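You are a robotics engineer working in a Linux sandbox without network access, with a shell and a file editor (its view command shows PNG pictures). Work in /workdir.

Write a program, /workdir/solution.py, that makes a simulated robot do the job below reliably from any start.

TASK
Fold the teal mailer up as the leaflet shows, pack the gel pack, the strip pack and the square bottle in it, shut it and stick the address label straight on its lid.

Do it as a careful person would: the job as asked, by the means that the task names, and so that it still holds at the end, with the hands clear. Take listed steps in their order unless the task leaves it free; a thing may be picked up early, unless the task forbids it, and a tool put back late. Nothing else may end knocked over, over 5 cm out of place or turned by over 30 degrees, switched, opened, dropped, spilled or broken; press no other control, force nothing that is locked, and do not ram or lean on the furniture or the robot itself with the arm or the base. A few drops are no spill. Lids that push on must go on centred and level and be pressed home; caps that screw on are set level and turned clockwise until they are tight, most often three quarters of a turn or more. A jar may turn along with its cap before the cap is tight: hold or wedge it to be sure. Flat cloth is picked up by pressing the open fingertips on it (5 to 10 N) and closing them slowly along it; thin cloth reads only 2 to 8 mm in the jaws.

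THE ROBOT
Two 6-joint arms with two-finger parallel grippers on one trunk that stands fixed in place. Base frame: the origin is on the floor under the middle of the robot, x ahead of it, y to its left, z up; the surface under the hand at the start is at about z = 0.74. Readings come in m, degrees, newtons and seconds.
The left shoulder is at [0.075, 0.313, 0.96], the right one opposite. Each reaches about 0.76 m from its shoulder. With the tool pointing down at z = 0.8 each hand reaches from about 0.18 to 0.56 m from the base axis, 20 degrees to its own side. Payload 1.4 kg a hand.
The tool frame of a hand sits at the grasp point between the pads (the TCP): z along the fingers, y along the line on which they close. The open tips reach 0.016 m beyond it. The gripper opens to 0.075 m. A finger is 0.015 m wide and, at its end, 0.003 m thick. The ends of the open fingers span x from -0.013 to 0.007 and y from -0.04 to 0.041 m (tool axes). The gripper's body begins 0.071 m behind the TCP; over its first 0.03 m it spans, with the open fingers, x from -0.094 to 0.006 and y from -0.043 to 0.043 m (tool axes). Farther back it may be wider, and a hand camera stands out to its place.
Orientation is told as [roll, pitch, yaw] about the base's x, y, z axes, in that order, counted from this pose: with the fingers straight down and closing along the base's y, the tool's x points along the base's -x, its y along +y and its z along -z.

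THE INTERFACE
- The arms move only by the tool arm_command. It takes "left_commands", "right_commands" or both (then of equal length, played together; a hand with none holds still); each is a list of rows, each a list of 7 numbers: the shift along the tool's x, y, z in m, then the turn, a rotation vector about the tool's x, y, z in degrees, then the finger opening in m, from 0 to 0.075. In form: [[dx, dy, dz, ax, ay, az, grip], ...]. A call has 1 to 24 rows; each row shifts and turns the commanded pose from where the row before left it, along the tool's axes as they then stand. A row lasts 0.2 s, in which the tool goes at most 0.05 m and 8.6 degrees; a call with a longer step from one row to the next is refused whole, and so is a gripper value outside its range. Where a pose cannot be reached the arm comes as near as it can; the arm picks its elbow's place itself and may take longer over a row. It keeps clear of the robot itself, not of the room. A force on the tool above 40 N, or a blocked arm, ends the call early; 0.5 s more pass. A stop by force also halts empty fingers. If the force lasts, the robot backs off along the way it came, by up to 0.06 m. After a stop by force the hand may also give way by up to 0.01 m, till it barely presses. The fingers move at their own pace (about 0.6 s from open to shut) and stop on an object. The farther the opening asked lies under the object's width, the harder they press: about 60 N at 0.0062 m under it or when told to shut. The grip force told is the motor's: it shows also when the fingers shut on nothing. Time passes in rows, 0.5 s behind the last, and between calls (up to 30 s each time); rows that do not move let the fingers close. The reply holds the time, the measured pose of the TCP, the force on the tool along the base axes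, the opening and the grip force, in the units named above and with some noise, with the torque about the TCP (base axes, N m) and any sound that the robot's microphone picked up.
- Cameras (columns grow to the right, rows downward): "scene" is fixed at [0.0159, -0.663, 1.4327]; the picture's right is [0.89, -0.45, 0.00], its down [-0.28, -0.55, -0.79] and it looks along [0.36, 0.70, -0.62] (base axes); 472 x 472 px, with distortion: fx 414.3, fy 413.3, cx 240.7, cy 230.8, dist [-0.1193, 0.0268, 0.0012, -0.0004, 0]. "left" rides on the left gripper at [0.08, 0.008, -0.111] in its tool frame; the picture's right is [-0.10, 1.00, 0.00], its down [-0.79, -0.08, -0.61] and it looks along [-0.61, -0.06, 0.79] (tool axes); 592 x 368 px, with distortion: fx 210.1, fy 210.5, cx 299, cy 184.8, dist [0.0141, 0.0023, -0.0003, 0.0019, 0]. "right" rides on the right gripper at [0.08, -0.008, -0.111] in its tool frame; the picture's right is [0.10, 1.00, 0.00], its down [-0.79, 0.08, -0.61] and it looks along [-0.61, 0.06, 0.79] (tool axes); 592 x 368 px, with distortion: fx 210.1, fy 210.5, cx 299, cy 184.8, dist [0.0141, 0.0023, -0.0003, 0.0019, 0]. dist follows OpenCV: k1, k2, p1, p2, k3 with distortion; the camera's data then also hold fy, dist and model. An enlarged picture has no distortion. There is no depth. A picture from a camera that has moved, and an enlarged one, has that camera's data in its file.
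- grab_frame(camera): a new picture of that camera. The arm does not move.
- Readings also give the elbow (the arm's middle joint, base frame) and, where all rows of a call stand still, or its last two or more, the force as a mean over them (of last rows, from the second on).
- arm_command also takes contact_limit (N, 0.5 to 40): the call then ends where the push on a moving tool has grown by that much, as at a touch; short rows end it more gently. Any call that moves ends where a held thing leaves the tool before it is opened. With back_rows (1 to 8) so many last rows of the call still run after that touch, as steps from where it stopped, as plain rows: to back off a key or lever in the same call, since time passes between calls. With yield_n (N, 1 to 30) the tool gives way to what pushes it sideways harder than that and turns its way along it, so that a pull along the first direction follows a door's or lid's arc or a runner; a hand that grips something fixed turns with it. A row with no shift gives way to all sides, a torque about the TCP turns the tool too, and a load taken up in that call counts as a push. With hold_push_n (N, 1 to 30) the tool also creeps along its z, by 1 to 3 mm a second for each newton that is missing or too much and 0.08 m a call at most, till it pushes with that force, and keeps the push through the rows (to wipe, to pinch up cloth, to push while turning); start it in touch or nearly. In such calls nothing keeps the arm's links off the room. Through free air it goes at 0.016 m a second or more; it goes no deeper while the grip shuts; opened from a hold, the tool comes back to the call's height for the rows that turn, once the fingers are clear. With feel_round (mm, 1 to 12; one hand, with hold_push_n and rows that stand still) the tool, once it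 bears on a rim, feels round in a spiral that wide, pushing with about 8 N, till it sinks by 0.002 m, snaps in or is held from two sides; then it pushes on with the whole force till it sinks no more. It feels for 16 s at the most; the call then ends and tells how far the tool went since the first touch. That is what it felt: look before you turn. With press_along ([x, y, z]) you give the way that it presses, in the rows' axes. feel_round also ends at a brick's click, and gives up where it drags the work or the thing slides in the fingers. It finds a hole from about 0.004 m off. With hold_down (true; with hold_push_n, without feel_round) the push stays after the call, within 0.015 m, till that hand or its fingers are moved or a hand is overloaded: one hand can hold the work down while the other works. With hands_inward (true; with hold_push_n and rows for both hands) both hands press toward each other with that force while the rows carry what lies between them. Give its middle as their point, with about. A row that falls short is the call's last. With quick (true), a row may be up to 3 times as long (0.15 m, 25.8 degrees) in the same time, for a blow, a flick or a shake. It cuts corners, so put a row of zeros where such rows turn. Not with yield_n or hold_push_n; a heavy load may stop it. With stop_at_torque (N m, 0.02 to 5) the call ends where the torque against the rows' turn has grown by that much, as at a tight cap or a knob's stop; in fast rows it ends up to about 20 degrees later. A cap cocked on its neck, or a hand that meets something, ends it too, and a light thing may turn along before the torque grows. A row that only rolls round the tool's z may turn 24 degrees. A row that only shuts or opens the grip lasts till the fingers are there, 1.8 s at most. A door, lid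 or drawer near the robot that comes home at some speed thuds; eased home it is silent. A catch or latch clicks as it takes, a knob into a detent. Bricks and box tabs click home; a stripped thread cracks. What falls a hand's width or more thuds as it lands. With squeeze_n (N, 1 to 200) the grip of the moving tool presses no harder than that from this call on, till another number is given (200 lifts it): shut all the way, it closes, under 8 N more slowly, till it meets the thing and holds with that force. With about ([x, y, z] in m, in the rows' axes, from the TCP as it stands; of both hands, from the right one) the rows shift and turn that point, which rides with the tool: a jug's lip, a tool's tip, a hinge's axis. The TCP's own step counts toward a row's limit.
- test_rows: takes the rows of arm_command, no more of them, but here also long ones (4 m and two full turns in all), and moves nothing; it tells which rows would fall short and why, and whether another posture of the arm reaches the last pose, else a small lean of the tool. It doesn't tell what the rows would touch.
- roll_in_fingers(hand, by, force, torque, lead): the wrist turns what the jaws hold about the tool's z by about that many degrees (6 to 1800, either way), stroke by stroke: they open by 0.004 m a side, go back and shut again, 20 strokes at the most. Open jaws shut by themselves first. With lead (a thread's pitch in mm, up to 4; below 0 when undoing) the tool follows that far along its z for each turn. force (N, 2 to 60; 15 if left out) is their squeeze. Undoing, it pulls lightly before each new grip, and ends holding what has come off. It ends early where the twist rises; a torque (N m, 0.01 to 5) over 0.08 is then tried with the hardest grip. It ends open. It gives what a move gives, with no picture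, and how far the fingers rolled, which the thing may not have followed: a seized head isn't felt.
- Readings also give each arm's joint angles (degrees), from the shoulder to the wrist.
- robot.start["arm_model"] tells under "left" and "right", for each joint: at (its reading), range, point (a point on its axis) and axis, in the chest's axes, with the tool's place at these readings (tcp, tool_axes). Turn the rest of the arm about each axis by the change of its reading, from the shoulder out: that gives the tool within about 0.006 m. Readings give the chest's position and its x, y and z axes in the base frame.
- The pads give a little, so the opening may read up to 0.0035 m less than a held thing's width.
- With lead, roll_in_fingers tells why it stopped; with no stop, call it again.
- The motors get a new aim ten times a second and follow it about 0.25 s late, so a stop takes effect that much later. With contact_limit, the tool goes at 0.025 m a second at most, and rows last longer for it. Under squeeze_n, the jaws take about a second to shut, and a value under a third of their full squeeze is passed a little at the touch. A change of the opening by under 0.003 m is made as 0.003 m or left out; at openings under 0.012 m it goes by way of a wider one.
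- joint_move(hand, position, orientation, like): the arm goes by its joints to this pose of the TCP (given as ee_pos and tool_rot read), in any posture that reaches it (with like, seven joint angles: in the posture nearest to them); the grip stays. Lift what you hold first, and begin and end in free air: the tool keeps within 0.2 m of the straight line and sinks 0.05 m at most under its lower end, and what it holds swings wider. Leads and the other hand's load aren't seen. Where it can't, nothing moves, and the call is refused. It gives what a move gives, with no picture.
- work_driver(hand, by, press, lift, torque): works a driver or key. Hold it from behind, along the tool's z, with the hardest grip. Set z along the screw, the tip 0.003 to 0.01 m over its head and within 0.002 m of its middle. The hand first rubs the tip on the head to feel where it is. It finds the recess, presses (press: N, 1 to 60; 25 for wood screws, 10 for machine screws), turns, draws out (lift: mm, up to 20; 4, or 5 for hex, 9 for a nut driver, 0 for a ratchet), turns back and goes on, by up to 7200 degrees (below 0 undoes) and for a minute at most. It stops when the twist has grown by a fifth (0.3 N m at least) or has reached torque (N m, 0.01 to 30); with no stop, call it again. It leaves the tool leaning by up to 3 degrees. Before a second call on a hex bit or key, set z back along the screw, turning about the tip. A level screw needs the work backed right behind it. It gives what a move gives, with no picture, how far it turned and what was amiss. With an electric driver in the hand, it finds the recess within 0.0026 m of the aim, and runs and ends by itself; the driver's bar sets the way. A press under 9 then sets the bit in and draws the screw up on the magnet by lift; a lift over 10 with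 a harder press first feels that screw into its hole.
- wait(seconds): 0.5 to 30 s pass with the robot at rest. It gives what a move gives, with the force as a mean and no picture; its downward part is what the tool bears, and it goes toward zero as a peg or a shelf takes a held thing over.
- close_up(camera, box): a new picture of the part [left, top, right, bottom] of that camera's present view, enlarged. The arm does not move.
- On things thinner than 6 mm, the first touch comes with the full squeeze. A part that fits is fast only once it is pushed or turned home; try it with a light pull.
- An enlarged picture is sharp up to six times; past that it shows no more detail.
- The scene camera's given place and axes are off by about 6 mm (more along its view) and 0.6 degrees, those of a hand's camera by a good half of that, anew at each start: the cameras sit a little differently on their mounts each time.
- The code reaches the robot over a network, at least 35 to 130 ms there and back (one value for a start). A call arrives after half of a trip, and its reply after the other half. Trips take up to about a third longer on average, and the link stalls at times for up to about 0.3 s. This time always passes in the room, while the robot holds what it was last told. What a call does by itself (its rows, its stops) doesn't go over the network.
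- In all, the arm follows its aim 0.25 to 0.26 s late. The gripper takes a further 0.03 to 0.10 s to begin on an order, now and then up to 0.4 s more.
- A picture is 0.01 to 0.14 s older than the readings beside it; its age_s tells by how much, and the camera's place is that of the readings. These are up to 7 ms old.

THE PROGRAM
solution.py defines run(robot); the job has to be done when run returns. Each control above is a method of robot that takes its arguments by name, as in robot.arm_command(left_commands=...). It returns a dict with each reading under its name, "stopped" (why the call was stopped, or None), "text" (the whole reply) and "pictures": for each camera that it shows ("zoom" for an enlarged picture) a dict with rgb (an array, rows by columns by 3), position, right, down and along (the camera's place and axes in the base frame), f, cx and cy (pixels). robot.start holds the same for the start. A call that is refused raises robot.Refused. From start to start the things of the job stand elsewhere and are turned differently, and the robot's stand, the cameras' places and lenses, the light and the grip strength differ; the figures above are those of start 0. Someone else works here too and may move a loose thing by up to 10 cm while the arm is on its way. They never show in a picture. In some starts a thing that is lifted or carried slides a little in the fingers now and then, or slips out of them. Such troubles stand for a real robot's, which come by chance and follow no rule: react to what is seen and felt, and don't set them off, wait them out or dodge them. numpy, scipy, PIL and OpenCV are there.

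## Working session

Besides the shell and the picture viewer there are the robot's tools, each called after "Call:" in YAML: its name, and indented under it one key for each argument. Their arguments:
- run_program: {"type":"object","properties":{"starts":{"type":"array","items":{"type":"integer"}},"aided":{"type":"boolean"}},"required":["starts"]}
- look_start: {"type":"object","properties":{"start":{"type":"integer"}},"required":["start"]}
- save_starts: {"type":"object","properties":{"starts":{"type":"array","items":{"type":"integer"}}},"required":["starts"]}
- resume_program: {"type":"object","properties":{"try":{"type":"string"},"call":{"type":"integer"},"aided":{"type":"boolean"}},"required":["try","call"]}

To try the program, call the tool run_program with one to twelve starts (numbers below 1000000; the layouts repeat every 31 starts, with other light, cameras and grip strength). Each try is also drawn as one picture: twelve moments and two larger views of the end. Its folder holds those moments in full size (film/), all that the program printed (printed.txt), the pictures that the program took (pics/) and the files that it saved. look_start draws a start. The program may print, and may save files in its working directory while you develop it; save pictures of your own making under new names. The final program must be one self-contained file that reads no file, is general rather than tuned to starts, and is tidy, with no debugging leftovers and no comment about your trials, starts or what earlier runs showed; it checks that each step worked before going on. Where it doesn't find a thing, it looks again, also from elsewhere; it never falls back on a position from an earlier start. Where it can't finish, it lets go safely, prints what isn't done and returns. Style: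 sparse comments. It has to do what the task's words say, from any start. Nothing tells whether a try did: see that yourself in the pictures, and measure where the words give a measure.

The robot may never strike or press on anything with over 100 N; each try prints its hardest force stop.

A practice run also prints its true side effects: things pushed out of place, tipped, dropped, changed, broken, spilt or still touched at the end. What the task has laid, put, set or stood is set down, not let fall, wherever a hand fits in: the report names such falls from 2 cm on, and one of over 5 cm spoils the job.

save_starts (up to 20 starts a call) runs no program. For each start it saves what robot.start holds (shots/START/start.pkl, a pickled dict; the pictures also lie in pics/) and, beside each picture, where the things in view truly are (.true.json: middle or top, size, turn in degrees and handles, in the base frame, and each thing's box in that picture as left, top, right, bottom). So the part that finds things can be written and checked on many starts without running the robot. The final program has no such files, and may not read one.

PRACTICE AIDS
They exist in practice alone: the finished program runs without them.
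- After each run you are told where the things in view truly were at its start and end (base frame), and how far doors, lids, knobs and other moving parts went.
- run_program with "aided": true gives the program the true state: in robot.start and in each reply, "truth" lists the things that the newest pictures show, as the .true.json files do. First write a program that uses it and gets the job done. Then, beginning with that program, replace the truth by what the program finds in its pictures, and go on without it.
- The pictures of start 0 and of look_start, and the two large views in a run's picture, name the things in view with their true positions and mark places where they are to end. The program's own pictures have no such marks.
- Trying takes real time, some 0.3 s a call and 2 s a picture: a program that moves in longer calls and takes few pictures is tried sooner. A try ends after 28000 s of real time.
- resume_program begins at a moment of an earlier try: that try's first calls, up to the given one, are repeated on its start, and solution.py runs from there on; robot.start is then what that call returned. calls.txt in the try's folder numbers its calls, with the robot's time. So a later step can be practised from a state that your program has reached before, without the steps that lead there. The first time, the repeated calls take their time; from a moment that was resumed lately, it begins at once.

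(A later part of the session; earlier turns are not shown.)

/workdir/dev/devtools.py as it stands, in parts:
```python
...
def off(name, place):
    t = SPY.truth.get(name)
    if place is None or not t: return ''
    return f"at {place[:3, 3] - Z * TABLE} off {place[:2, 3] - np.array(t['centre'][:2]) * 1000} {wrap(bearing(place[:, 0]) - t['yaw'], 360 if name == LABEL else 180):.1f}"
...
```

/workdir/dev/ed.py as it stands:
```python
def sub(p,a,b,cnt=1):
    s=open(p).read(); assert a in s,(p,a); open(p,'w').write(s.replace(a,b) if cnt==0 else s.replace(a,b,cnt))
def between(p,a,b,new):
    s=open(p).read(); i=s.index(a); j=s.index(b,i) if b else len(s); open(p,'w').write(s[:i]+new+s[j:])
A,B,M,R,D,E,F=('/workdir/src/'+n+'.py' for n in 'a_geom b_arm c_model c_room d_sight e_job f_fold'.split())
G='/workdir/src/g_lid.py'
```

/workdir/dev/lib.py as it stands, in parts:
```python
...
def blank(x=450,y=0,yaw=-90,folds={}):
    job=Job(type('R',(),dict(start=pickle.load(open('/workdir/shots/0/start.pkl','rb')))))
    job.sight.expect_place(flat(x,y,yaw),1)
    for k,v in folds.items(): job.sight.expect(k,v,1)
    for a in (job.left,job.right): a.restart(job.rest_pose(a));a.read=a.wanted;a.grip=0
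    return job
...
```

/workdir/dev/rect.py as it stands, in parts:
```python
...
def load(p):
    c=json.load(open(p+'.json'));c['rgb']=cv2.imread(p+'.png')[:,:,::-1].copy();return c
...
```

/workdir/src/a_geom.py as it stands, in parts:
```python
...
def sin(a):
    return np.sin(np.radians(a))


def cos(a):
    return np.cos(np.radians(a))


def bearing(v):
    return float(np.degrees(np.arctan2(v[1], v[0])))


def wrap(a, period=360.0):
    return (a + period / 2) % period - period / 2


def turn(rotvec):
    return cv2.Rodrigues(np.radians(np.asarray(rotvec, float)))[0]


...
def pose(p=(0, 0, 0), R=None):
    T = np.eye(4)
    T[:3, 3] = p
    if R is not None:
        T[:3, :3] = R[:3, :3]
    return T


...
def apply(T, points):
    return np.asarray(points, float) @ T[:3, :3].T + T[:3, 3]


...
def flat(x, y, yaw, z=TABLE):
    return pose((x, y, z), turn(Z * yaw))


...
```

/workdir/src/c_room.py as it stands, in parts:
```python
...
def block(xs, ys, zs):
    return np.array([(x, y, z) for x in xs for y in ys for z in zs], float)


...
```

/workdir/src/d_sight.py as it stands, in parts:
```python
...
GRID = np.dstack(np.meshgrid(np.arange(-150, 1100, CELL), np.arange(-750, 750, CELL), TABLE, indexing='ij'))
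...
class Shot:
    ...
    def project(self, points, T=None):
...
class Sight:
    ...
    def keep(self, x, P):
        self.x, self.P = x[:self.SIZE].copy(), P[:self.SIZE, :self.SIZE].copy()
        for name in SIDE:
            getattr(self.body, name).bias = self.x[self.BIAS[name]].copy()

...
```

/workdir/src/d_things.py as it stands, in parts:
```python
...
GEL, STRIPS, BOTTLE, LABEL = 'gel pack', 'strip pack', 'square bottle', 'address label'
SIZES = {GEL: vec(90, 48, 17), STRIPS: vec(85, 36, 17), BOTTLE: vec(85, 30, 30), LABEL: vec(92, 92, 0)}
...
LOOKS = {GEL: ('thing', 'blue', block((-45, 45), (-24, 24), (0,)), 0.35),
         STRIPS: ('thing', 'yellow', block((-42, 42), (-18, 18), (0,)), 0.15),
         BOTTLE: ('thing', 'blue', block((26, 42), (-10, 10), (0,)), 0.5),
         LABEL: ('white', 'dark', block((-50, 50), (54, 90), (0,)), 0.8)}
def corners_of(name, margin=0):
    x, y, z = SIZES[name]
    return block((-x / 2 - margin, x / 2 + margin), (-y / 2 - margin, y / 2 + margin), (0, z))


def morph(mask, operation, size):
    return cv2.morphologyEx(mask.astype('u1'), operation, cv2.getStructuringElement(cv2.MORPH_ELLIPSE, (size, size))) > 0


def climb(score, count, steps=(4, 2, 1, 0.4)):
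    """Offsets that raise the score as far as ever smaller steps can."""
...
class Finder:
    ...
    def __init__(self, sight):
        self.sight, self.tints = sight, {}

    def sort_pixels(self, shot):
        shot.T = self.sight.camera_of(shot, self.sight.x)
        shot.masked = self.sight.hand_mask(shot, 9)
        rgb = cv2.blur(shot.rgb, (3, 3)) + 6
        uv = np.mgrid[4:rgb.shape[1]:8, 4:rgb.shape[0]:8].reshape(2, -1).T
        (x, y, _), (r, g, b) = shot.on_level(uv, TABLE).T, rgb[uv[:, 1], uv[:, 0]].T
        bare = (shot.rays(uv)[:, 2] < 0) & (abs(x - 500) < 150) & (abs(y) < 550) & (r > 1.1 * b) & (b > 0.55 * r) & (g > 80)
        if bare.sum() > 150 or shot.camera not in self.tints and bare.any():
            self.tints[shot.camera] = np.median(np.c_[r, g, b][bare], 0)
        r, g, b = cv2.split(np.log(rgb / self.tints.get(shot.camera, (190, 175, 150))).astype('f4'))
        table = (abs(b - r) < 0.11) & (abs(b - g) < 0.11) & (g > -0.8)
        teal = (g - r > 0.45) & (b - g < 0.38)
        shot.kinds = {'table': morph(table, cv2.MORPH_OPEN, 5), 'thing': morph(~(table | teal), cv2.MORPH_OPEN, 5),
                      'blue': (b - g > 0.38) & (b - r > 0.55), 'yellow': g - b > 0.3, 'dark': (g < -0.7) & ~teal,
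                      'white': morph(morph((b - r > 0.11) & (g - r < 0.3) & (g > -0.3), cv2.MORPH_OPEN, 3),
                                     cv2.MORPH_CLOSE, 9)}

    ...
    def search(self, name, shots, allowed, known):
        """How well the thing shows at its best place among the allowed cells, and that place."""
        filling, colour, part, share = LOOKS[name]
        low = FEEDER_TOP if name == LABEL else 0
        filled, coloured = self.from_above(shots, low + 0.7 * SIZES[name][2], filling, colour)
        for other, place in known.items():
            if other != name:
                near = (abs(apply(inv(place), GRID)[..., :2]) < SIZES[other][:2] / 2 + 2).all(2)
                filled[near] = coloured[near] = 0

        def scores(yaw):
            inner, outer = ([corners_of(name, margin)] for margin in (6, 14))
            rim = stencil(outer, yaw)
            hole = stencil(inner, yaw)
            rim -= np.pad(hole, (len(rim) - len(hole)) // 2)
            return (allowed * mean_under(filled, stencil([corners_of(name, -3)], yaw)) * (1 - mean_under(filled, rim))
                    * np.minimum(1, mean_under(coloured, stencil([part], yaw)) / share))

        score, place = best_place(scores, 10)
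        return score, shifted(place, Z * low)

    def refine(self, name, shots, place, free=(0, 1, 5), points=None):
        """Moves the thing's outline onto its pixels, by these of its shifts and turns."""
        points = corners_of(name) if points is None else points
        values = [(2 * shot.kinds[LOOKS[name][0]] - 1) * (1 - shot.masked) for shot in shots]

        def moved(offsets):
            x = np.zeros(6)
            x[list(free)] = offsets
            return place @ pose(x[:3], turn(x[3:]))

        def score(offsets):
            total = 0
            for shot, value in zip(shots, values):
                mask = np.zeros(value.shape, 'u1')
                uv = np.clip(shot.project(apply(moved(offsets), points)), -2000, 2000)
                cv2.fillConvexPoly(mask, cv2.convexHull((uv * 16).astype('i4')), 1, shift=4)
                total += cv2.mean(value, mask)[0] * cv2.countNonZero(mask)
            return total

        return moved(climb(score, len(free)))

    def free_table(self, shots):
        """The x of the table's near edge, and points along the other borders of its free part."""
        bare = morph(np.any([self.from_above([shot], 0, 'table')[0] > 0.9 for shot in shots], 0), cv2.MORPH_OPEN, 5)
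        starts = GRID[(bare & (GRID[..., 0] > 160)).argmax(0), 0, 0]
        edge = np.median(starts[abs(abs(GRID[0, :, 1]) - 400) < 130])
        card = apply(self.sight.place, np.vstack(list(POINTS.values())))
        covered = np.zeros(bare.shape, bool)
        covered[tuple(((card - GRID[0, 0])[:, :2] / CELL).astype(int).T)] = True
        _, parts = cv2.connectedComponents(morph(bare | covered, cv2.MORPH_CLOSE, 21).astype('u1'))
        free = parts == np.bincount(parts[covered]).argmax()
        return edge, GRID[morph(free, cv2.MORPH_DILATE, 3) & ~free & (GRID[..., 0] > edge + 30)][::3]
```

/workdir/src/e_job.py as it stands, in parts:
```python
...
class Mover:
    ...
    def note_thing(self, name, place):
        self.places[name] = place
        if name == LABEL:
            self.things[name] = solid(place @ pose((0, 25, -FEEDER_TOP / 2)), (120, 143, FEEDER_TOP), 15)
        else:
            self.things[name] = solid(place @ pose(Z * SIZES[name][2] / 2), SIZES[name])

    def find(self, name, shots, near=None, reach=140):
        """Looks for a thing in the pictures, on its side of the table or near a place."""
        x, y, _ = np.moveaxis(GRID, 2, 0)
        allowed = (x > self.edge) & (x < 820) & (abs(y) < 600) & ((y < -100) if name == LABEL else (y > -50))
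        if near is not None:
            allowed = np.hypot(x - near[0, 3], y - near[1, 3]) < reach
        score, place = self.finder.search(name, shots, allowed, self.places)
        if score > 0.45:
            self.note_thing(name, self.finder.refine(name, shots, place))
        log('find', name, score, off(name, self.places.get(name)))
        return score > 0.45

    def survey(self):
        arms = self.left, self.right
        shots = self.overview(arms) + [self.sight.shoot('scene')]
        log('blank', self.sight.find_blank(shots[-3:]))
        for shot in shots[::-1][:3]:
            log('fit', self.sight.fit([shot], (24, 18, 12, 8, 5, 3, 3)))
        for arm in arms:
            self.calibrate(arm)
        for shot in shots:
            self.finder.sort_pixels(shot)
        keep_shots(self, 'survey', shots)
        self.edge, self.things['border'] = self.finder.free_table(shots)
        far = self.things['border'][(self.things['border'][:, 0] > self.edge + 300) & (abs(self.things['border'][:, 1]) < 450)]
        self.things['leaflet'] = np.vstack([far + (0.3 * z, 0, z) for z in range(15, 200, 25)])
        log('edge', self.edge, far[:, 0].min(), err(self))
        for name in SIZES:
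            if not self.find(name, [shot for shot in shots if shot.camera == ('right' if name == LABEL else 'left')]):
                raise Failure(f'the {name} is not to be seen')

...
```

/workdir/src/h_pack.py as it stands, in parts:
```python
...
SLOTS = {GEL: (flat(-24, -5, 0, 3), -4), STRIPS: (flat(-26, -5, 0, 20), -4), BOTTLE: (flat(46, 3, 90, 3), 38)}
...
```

View /workdir/pics/m.png

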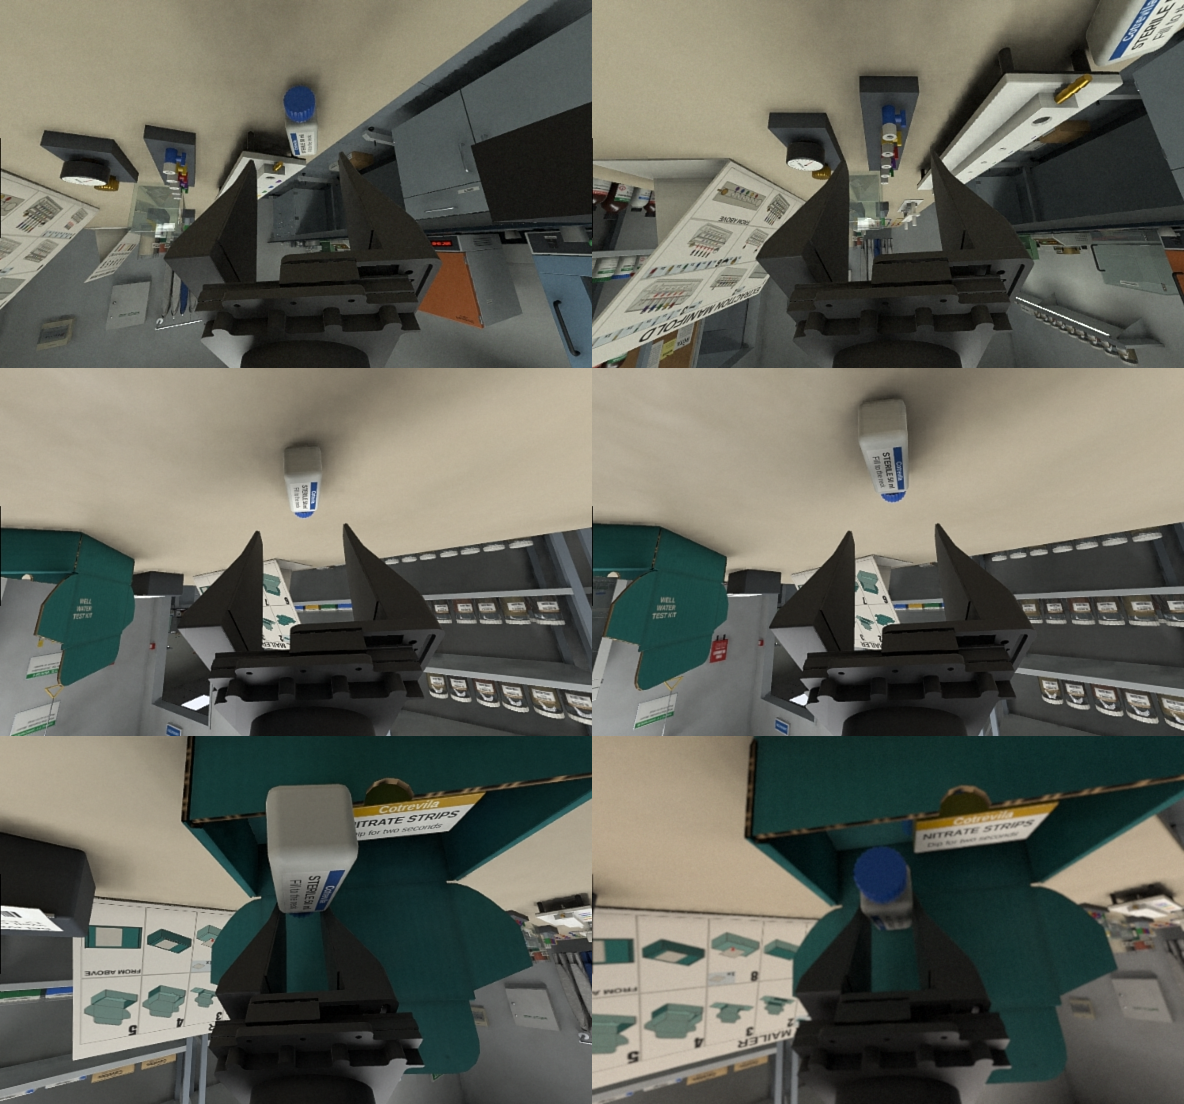

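```bash
cd /workdir && ls runs/081_start{10,14}/shots_*_{over,packed}.pkl | tr '\n' ' '; cat > /tmp/v.py <<'EOF'
import pickle,cv2,sys,numpy as np
ims=[]
for f in sys.argv[2:]:
    d=pickle.load(open(f,'rb'))
    for k in map(int,sys.argv[1]):
        s=d['shots'][k]
        ims.append(cv2.resize(cv2.imdecode(s['picture']['rgb'],1)[...,::-1],None,fx=.75,fy=.75,interpolation=cv2.INTER_AREA))
while len(ims)%3: ims.append(ims[0]*0)
cv2.imwrite('pics/m.png',np.vstack([np.hstack(ims[i:i+3]) for i in range(0,len(ims),3)]))
EOF
rm -f pics/m.png; python3 /tmp/v.py 0 runs/081_start10/shots_*_over.pkl runs/081_start10/shots_*_packed.pkl runs/081_start14/shots_*_over.pkl runs/081_start14/shots_*_packed.pkl; sed -n '/SAVED packed/,$p' runs/081_start10/log.txt | grep -E "lid[0-9]|down|free|corner|ajar|shut" | sed -E 's/ (fe|be|o|t|i)[LR]=[-0-9]+(\([-+0-9]+\))?//g; s/ +/ /g' | cut -c1-190
```

```text
runs/081_start10/shots_327_over.pkl runs/081_start10/shots_336_packed.pkl runs/081_start10/shots_350_over.pkl runs/081_start10/shots_359_packed.pkl runs/081_start10/shots_379_over.pkl runs/081_start10/shots_388_packed.pkl runs/081_start14/shots_341_over.pkl runs/081_start14/shots_350_packed.pkl runs/081_start14/shots_398_over.pkl runs/081_start14/shots_407_packed.pkl runs/081_start14/shots_421_over.pkl runs/081_start14/shots_430_packed.pkl [455] ajar [0.379, -0.007, 0.741] -90.0 t0 wL=172 lid=17 wR=103 back=91 | l at [-60.8 38.4 102.2] goal [-61.6 41.9 101.9] F [ 1.4 1.4 -12.5] w 5.8
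[481] corner [0.377, -0.008, 0.741] -90.0 t0 wL=172 flap=115 lid=19 wR=103 back=91 | r at [ 20.2 18.7 132.9] goal [ 20.2 18.7 132.9] F [0. 0. 0.] w 38.3
[486] lid28 [0.377, -0.008, 0.741] -90.0 t0 flap=114 lid=30 wR=103 wL=103 back=91 front=89 | r at [ 20.6 6. 123.1] goal [ 21.7 0.8 122.8] F [-0.1 -0.5 -6.3] w 38.4
[488] lid36 [0.377, -0.008, 0.741] -90.0 t0 flap=113 lid=41 wR=103 wL=103 front=89 back=91 | r at [ 21.3 -4.8 112.2] goal [ 21.7 -7.4 114.7] F [ 0. -0. -4.6] w 38.4
[490] lid44 [0.377, -0.008, 0.741] -90.0 t0 flap=112 lid=49 wR=103 front=90 wL=103 back=91 | r at [ 22.2 -11.4 102.4] goal [ 21.7 -14.5 105.7] F [ 0.1 0.5 -3.4] w 38.4
[492] lid52 [0.377, -0.008, 0.741] -90.0 t0 flap=112 lid=58 wR=103 front=90 wL=103 back=91 | r at [ 21.7 -17.2 91.9] goal [ 21.7 -20.3 95.7] F [ 0.7 -0.4 -0.5] w 38.4
[494] lid58 [0.377, -0.008, 0.741] -90.0 t0 flap=112 lid=63 front=90 wR=103 back=91 wL=103 | r at [ 22.1 -20.5 84.5] goal [ 21.7 -23.7 87.7] F [ 0.6 -1.1 0.1] w 38.4
[496] lid64 [0.377, -0.008, 0.741] -90.0 t0 flap=109 lid=68 front=90 wR=103 back=91 wL=103 | r at [ 21.9 -23.5 77.6] goal [ 21.7 -26.2 79.4] F [ 0.6 -1.3 0.4] w 38.4
[498] lid69 [0.377, -0.008, 0.741] -90.0 t0 flap=107 lid=72 front=90 wR=103 back=91 wL=103 | r at [ 22.1 -26.3 71.8] goal [ 21.7 -27.6 72.4] F [ 0.4 -0.1 -2.1] w 38.4
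[500] down69 [0.372, -0.009, 0.741] -92.0 t0 flap=102 lid=66 front=88 wR=103 wL=103 back=91 | r at [ 22. -32.7 78.1] goal [ 21.7 -39.1 78.8] F [-0.1 -2. -3.7] w 58.2
[502] down72 [0.372, -0.009, 0.741] -92.0 t0 flap=103 lid=67 front=88 wR=103 wL=103 back=91 | r at [ 22. -39.7 83. ] goal [ 21.7 -50.3 83.8] F [-0.2 -2.3 -2.3] w 74.6
[504] down81 [0.372, -0.009, 0.741] -92.0 t0 flap=100 lid=75 front=88 wR=103 back=91 wL=103 | r at [ 21.3 -43.8 74.5] goal [ 21.7 -53.2 73.1] F [-1. -1.5 -7.1] w 74.6
[506] down90 [0.372, -0.009, 0.741] -92.0 t0 flap=99 lid=76 front=88 wR=103 back=90 wL=103 | r at [ 21.2 -42.9 73.3] goal [ 21.7 -54.5 62. ] F [ -2.5 -0.9 -13.8] w 74.4
[508] down90 [0.372, -0.009, 0.741] -92.0 t0 flap=99 lid=76 front=88 wR=103 back=90 wL=103 | r at [ 21.6 -42.8 72.8] goal [ 21.7 -54.5 62. ] F [ -2.5 -0.9 -17.2] w 74.5
[512] free [0.366, -0.011, 0.741] -93.0 t0 flap=99 lid=76 front=89 wR=103 wL=103 | r at [ 21.1 -54.3 119.7] goal [ 21.7 -54.5 122. ] F [ 0.2 -0.7 3.6] w 74.6
[519] shut [0.366, -0.011, 0.741] -93.0 t0 wR=103 wL=103 | 
[519] SAVED shut
```

View /workdir/pics/m.png

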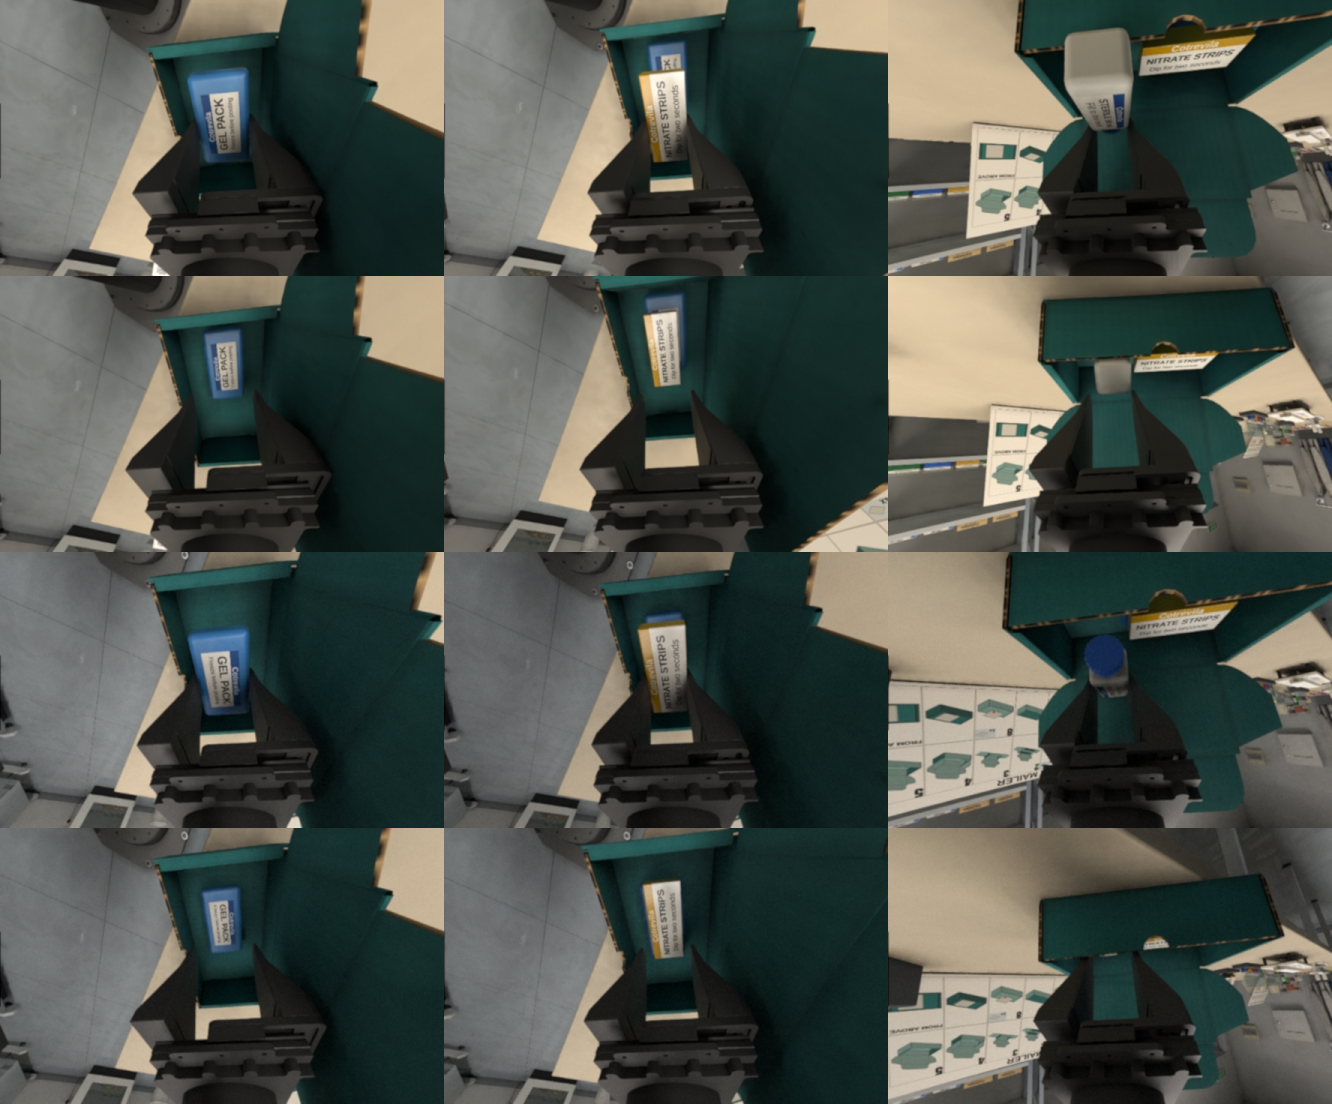

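```bash
cd /workdir && sed -n '/SAVED tray/,/SAVED packed/p' runs/081_start14/log.txt | sed -E 's/ (fe|be|o|t|i|w)[LR]=[-0-9]+(\([-+0-9]+\))?//g; s/ +/ /g' | cut -c1-150 | sed -n 6,24p; for d in runs/07[5-9]* runs/08[01]*; do sed -n '/SAVED cal/,/SAVED clear/p' $d/log.txt | grep -E "picked|!" | awk -v d=$d '{printf "%s ", ($2=="picked")? $5 : $0} END {print d}' | cut -c1-200; done; grep -il "slip\|slid " runs/*/printed.txt | head
```

```text
[343] over [0.43, -0.027, 0.741] -54.0 t0 lid=1 front=89 back=89 | l at [-23.3 -5.8 79. ] goal [-24. -5. 79.] F [-0.3 -0. -0.2] w 47.5
[351] packed [0.43, -0.027, 0.741] -54.0 t0 lid=1 front=89 back=89 | l at [-26.6 -3. 90.3] goal [-24.6 -5. 94. ] F [ 0.2 -0.2 3.2] w 55.8
[351] packed gel pack at [402.9 -16.1 3. ] off [-12.1 -3.1] -1.2
[352] plan packing [180. -1.] [ 6. 50. 155. 8. 9. 50.] 0.12 
[355] find strip pack 0.42 at [391. 500. 0.] off [ 1. -2.] -1.0
[363] find strip pack 0.6 at [398. 513.4 0. ] off [ 8. 11.4] -3.0
[363] plan packing [180. -1.] [ 6. 50. 163. 8. 9. 50.] 0.12 
[366] find strip pack 0.44 at [398. 513.4 0. ] off [ 8. 11.4] -3.0
[374] find strip pack 0.6 at [398. 514. 0.] off [ 8. 12.] -3.4
[374] plan packing [180. -1.] [ 6. 50. 164. 8. 9. 50.] 0.12 
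[377] find strip pack 0.44 at [398. 514. 0.] off [ 8. 12.] -3.4
[385] find strip pack 0.67 at [397.6 514.6 0. ] off [ 7.6 12.6] -3.0
[385] plan packing [180. -1.] [ 6. 50. 163. 8. 9. 50.] 0.12 
[388] find strip pack 0.5 at [386.6 510.4 0. ] off [-3.4 8.4] -1.2
[390] picked strip pack 35.3 l at [-466.3 281.8 4.2] goal [-465.6 282. 6. ] F [-0. -0. -1.1] w 35.3
[393] look 0.67 [0. 0. 0.] err [ -0.6 -11.1 0. ] -1.2 front=89(+1) back=89(-0)
[400] over [0.43, -0.027, 0.741] -54.0 t0 lid=1 front=89 back=89 | l at [-27.4 -4. 92.7] goal [-26.1 -5. 96. ] F [ 0.2 -0.5 0.3] w 35.3
[408] packed [0.43, -0.027, 0.741] -54.0 t0 lid=1 front=89 back=89 | l at [-6.5 -0.4 82.8] goal [-24.1 -5. 111. ] F [-3. -0.9 0.7] w 44.3
[408] packed strip pack at [401.7 -14.5 20. ] off [-12.3 -6.5] -1.2
runs/075_start0
[79]    ! arm_command stopped in row 2 (right hand): the force on the tool passed its limit  [] runs/075_start2
runs/075_start7
32.6 38.8 47.9 runs/076_start0
30.0 35.3 44.3 48.8 runs/076_start11
47.9 32.8 34.9 runs/076_start14
33.3 29.6 36.0 47.6 runs/076_start2
48.0 31.7 35.9 runs/076_start3
32.1 35.9 48.3 runs/076_start7
[48]    ! arm_command stopped in row 2 (left hand): the force on the tool passed its limit a [] runs/077_start11
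runs/077_start14
runs/077_start2
[44]    ! arm_command stopped in row 2 (right hand): the force on the tool passed its limit  [] [61]    ! arm_command stopped in row 2 (right hand): the force on the tool passed its limit  [] runs/077
runs/077_start7
31.6 37.7 47.6 runs/078_start0
29.9 35.3 47.9 runs/078_start12
32.6 38.8 47.9 runs/078_start2
48.0 29.8 38.8 runs/078_start3
47.7 runs/078_start30
33.1 35.3 48.2 runs/078_start8
runs/079_start2
runs/080_start2
47.6 runs/081_start1
48.0 29.7 38.7 runs/081_start10
45.0 47.5 29.5 35.6 runs/081_start14
38.7 33.9 30.1 47.8 runs/081_start20
48.0 36.7 runs/081_start23
29.9 48.4 runs/081_start27
29.9 35.4 runs/081_start29
33.3 33.7 29.8 35.0 47.9 runs/081_start5
33.2 32.4 37.5 48.3 runs/081_start7
30.0 36.0 48.0 runs/081_start9
```

```bash
cd /workdir && cat >> dev/lib.py <<'EOF'
def load_shots(path):
    d=pickle.load(open(path,'rb')); job=blank(); job.sight.mount=d['mount']; job.sight.keep(d['x'],d['P']); out=[]
    for s in d['shots']:
        shot=Shot(s['camera'],{**s['picture'],'rgb':cv2.imdecode(s['picture']['rgb'],1)},job.body); shot.hands=s['hands']; shot.T=s['T']; out.append(shot)
    return job,out,d['truth']
def paint(shot,*masks):
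    im=np.ascontiguousarray(shot.rgb[...,::-1]).astype('u1')
    for m,c in zip(masks,((0,0,255),(0,255,0),(255,0,0),(0,255,255))):
        cv2.drawContours(im,cv2.findContours(np.asarray(m).astype('u1'),cv2.RETR_LIST,cv2.CHAIN_APPROX_NONE)[0],-1,c,1)
    return im
def sheet(ims,cols,scale=1,out='/workdir/pics/m.png'):
    ims=[cv2.resize(i,None,fx=scale,fy=scale,interpolation=cv2.INTER_AREA if scale<1 else cv2.INTER_CUBIC) for i in ims]
    h,w=max(i.shape[0] for i in ims),max(i.shape[1] for i in ims)
    ims=[np.pad(i,((0,h-i.shape[0]),(0,w-i.shape[1]),(0,0))) for i in ims]
    while len(ims)%cols: ims.append(ims[0]*0)
    cv2.imwrite(out,np.vstack([np.hstack(ims[i:i+cols]) for i in range(0,len(ims),cols)]))
EOF
cat > /tmp/v2.py <<'EOF'
exec(open('/workdir/dev/lib.py').read())
ims=[]
for f in ['081_start14/shots_355_spot','081_start14/shots_366_spot','081_start20/shots_357_spot','081_start23/shots_392_spot','081_start23/shots_367_spot','081_start20/shots_381_spot']:
    job,shots,truth=load_shots(f'/workdir/runs/{f}.pkl'); s=shots[0]; job.finder.sort_pixels(s); print(job.finder.tints)
    ims.append(paint(s,s.kinds['thing'],s.kinds['yellow'],s.kinds['blue'])[:220,170:430])
sheet(ims,3,1.7)
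EOF
rm -f pics/m.png; python3 /tmp/v2.py
```

```text
{'left': array([196.8, 178.9, 151.7], dtype=float32)}
{'left': array([179. , 162.6, 137.8], dtype=float32)}
{'left': array([163.2, 157.2, 132.4], dtype=float32)}
{'left': array([173.7, 164.7, 145.1], dtype=float32)}
{'left': array([176.1, 167.1, 147.8], dtype=float32)}
{'left': array([164.6, 158.4, 133. ], dtype=float32)}
```

View /workdir/pics/m.png

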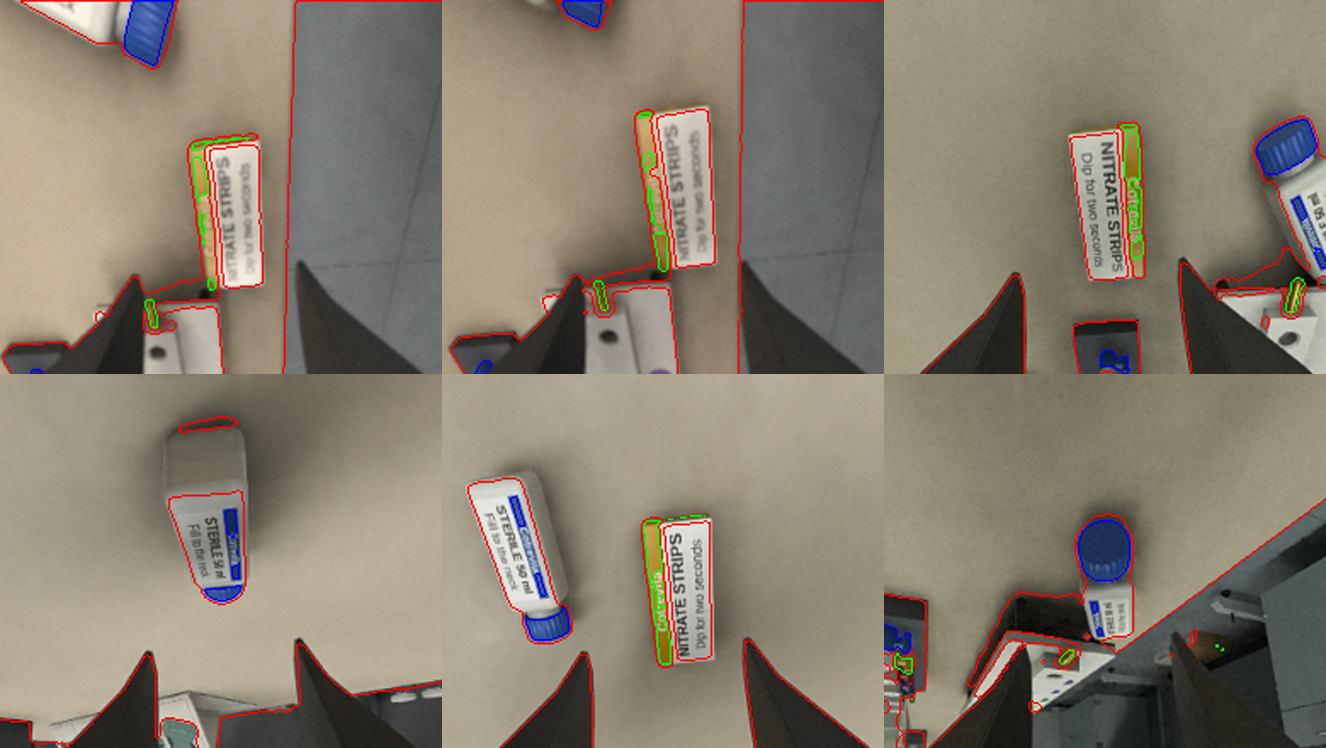

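```bash
cd /workdir && cat > /tmp/p.py <<'EOF'
exec(open('/workdir/dev/ed.py').read())
T='/workdir/src/d_things.py'; H='/workdir/src/h_pack.py'
sub(T,"'thing': morph(~(table | teal), cv2.MORPH_OPEN, 5),","'thing': morph(morph(~(table | teal), cv2.MORPH_CLOSE, 3), cv2.MORPH_OPEN, 5),")
sub(T,"'yellow': g - b > 0.3","'yellow': g - b > 0.2")
sub(T,"block((-42, 42), (-18, 18), (0,)), 0.15)","block((-42, 42), (-18, 18), (0,)), 0.12)")
sub(T,"""def morph(""","""def shape_of(name):
    \"\"\"The corners of a thing's top and of all of it.\"\"\"
    if name != BOTTLE:
        return corners_of(name)[1::2], corners_of(name)
    cap = np.array([(x, 12.5 * cos(a), 15 + 12.5 * sin(a)) for x in (29, 42.5) for a in range(0, 360, 45)])
    return (np.vstack([block((-41, 18), (-13, 13), (30,)), cap]), np.vstack([block((-42.5, 20), (-15, 15), (0, 30)), cap]))


def morph(""")
between(T,"    def refine","    def free_table",'''    def refine(self, name, shots, place, free=(0, 1, 5), kind=None):
        """Moves the thing's outlines onto its pixels, by these of its shifts and turns."""
        values = [(2 * shot.kinds[kind or LOOKS[name][0]] - 1) * (1 - shot.masked) for shot in shots]

        def moved(offsets):
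            x = np.zeros(6)
            x[list(free)] = offsets
            return place @ pose(x[:3], turn(x[3:]))

        def score(offsets):
            total = 0
            for (shot, value), points in itertools.product(zip(shots, values), shape_of(name)):
                mask = np.zeros(value.shape, 'u1')
                uv = np.clip(shot.project(apply(moved(offsets), points)), -2000, 2000)
                cv2.fillConvexPoly(mask, cv2.convexHull((uv * 16).astype('i4')), 1, shift=4)
                total += cv2.mean(value, mask)[0] * cv2.countNonZero(mask)
            return total

        return moved(climb(score, len(free)))

''')
sub(T,"""        for other, place in known.items():""","""        if name != LABEL:
            filled *= self.free
        for other, place in known.items():""")
sub(T,"self.sight, self.tints = sight, {}","self.sight, self.tints, self.free = sight, {}, True")
sub(T,"""        return edge, GRID[""","""        self.free = morph(free, cv2.MORPH_DILATE, 5)
        return edge, GRID[""")
between(E,"    def find(","    def survey",'''    def find(self, name, shots, near=None):
        """Looks for a thing in the pictures: on its side of the table, or at a place and then round about it."""
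        x, y, _ = np.moveaxis(GRID, 2, 0)
        table = (x > self.edge) & (x < 820) & (abs(y) < 600)
        if near is None:
            areas = [((y < -100) if name == LABEL else (y > -50), 0.45)]
        else:
            areas = [(np.hypot(x - near[0, 3], y - near[1, 3]) < reach, least) for reach, least in ((22, 0.7), (150, 0.45))]
        for area, least in areas:
            score, place = self.finder.search(name, shots, table & area, self.places)
            if score > least:
                self.note_thing(name, self.finder.refine(name, shots, place))
                break
        log('find', name, score, off(name, self.places.get(name)))
        return score > least

''')
EOF
python3 /tmp/p.py; cat > /tmp/v3.py <<'EOF'
exec(open('/workdir/dev/lib.py').read())
import re
def log(*a): pass
for run in sorted(glob.glob('/workdir/runs/081_start*'))+sorted(glob.glob('/workdir/runs/078_start*')):
    fs=sorted(glob.glob(run+'/shots_*_survey.pkl'))
    if not fs: continue
    job,shots,truth=load_shots(fs[0])
    for s in shots: job.finder.sort_pixels(s)
    job.edge,_=job.finder.free_table(shots); out=[]
    def one(name,shots,near,truth):
        t=truth[name]; x,y,_=np.moveaxis(GRID,2,0); got=[]
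        orig=job.finder.search
        def srch(*a): r=orig(*a); got.append(r[0]); return r
        job.finder.search=srch; job.find(name,shots,near); job.finder.search=orig; p=job.places[name]
        return f"{name[:3]} {got[-1]:.2f} {(p[:2,3]-np.array(t['centre'][:2])*1000).round().astype(int)} {wrap(bearing(p[:,0])-t['yaw'],180):.0f}"
    print(run[-8:],' | '.join(one(n,[s for s in shots if s.camera==('right' if n==LABEL else 'left')],None,truth) for n in SIZES))
    text=open(run+'/log.txt').read(); free,tints=job.finder.free,job.finder.tints; edge=job.edge
    for f in sorted(glob.glob(run+'/shots_*_spot.pkl')):
        n=int(f.split('_')[-2]); m=re.search(rf'\[{n}\] find (\w+ \w+)',text)
        if not m: continue
        name=m.group(1); job,sh,truth=load_shots(f); job.finder.free,job.finder.tints,job.edge=free,tints,edge
        for k in SLOTS: job.places[k]=flat(truth[k]['centre'][0]*1000,truth[k]['centre'][1]*1000,truth[k]['yaw'])
        job.finder.sort_pixels(sh[0]); out.append(one(name,sh,job.places[name],truth))
    print('      ',' | '.join(out))
EOF
python3 /tmp/v3.py
```

```text
Traceback (most recent call last):
  File "/tmp/v3.py", line 16, in <module>
    print(run[-8:],' | '.join(one(n,[s for s in shots if s.camera==('right' if n==LABEL else 'left')],None,truth) for n in SIZES))
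                   ~~~~~~~~~~^^^^^^^^^^^^^^^^^^^^^^^^^^^^^^^^^^^^^^^^^^^^^^^^^^^^^^^^^^^^^^^^^^^^^^^^^^^^^^^^^^^^^^^^^^^^^^^^^^^^
  File "/tmp/v3.py", line 16, in <genexpr>
    print(run[-8:],' | '.join(one(n,[s for s in shots if s.camera==('right' if n==LABEL else 'left')],None,truth) for n in SIZES))
                              ~~~^^^^^^^^^^^^^^^^^^^^^^^^^^^^^^^^^^^^^^^^^^^^^^^^^^^^^^^^^^^^^^^^^^^^^^^^^^^^^^^^
  File "/tmp/v3.py", line 14, in one
    job.finder.search=srch; job.find(name,shots,near); job.finder.search=orig; p=job.places[name]
                            ~~~~~~~~^^^^^^^^^^^^^^^^^
  File "<string>", line 1128, in find
NameError: name 'off' is not defined
```

```bash
cd /workdir && echo "def off(*a): return ''" >> dev/lib.py; python3 /tmp/v3.py
```

```text
1_start1 gel 0.95 [-4  9] 3 | str 0.89 [-6  6] -1 | squ 0.93 [-2  6] -1 | add 1.00 [1 5] 0
       gel 0.99 [-6 15] 1
_start10 gel 1.00 [-3 12] 1 | str 0.94 [-6 15] 0 | squ 0.97 [ 2 12] 2 | add 0.67 [14 11] 1
       gel 1.00 [-4 12] 2 | squ 0.98 [ 1 11] 0 | str 0.99 [-6 15] 1 | gel 0.99 [-12  12] 1 | str 0.94 [-9 14] 1 | squ 0.84 [6 5] -2 | squ 0.85 [13  1] 3
_start14 gel 0.99 [-4  2] -1 | str 0.75 [-15   1] -2 | squ 0.96 [-7  1] 1 | add 0.99 [-13 -10] -2
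       gel 1.00 [-8 -1] -0 | gel 0.68 [-6 -4] -1 | gel 1.00 [-7  1] -0 | squ 0.97 [-8 -4] -2 | str 0.86 [-8 -7] -2 | gel 1.00 [-6 -1] -1 | str 0.90 [-3  4] -2 | str 0.89 [-3  5] -1 | str 0.89 [-3  5] -1 | str 0.89 [-3  5] -1 | squ 0.84 [-8  4] -3
_start20 gel 0.99 [5 6] 2 | str 0.98 [2 5] 2 | squ 0.95 [6 2] -0 | add 1.00 [ 9 -2] -1
       str 0.85 [ 5 -1] -1 | squ 0.98 [ 8 -3] -0 | squ 0.99 [ 8 -1] 0 | gel 0.99 [4 1] -1 | gel 1.00 [1 4] 0 | str 1.00 [1 2] -0 | squ 0.86 [118 122] -18 | squ 0.70 [126 125] -44 | squ 0.63 [121 128] -40 | squ 0.64 [127 121] -44
_start23 gel 1.00 [-2 10] 1 | str 0.90 [-5 15] 1 | squ 0.94 [-2  9] 1 | add 0.97 [8 7] 1
       gel 1.00 [-4  8] 1 | str 0.97 [-4 15] 0 | str 0.74 [-3 20] 2 | str 0.92 [-1 16] 1 | str 0.99 [-2 15] 0 | str 1.00 [-3 16] -1 | gel 1.00 [-12  11] 2 | str 1.00 [-12  16] 1 | squ 0.82 [ 0 10] 1 | squ 0.89 [-6 14] 2 | squ 0.89 [18  0] 2 | squ -0.00 [0 0] 0
_start27 gel 0.98 [-4  7] 2 | str 0.95 [-9  6] 0 | squ 0.95 [-6  4] -1 | add 0.98 [1 1] 1
       squ 0.98 [-4  4] -0 | gel 1.00 [-5  5] -0
_start29 gel 0.98 [-8 16] 2 | str 0.89 [-7 20] 2 | squ 0.93 [-5 14] 3 | add 0.85 [ 7 11] -88
       squ 0.95 [-9 14] 1 | str 0.95 [-9 21] 2
1_start5 gel 0.91 [-7  1] -4 | str 0.92 [-5 -3] -1 | squ 0.90 [-5 -2] -1 | add 1.00 [-9 -9] -1
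       squ 0.97 [-6 -1] -2 | squ 0.97 [-6 -2] -0 | squ 0.96 [-5 -1] -0 | str 0.98 [-7 -2] -1 | gel 0.99 [-5 -6] 4 | gel 1.00 [-5 -6] -1 | gel 1.00 [-6 -3] -1
1_start7 gel 0.98 [-15  12] 1 | str 0.90 [-11  13] 0 | squ 0.96 [-14  12] 1 | add 0.99 [-2  8] 1
       squ 0.94 [-15   9] 0 | squ 0.94 [-14  10] 1 | str 1.00 [-14   8] 1 | gel 0.99 [-17  10] 1
1_start9 gel 0.96 [ 10 -10] 0 | str 0.97 [ 8 -7] -1 | squ 0.94 [ 8 -6] -1 | add 0.89 [ -7 -19] -1
       squ 0.91 [ 8 -7] -1 | str 0.99 [ 8 -7] -1 | gel 1.00 [ 12 -14] -1
8_start0 gel 0.96 [ 7 12] -0 | str 0.98 [6 7] -0 | squ 0.98 [7 7] 0 | add 0.99 [14  3] 1
       squ 0.99 [7 6] -1 | str 0.85 [7 4] 2 | gel 0.99 [7 7] 0
_start12 gel 0.83 [-3 10] 1 | str 0.87 [ 0 10] 0 | squ 0.92 [0 6] -2 | add 0.60 [5 4] 0
       squ 0.90 [-2  8] -1 | str 0.99 [-1  4] -1 | gel 1.00 [-4 10] -0 | gel 1.00 [0 9] 1 | gel 1.00 [-3 11] 3 | gel 1.00 [-1  8] 0 | gel 0.85 [-4  6] 0
8_start2 gel 0.97 [ 0 -5] -2 | str 0.97 [-2 -3] -2 | squ 0.99 [-2 -2] -2 | add 0.92 [-10  -9] -1
       squ 0.99 [-2 -3] -2 | str 0.86 [-1 -4] -2 | gel 1.00 [-1 -7] -2
8_start3 gel 1.00 [1 6] 1 | str 0.79 [-5  7] 1 | squ 0.90 [-3  7] -2 | add 0.95 [4 4] 1
       gel 1.00 [-2  6] -0 | squ 0.97 [-1  6] 0 | str 0.99 [-3  5] -1
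_start30 gel 0.82 [-4 20] 3 | str 0.95 [-8 13] 2 | squ 0.96 [-6 10] 3 | add 0.78 [10 11] 3
       gel 0.98 [-4 17] 2 | gel 0.97 [-2 15] 2 | gel 0.89 [-3 19] 2
8_start8 gel 0.94 [-11   9] -2 | str 0.81 [-9  8] 1 | squ 0.96 [-13   7] -2 | add 0.99 [-9 -1] 1
       squ 0.94 [-17   9] -1 | str 0.98 [-13   5] 0 | gel 1.00 [-12   4] -1
```

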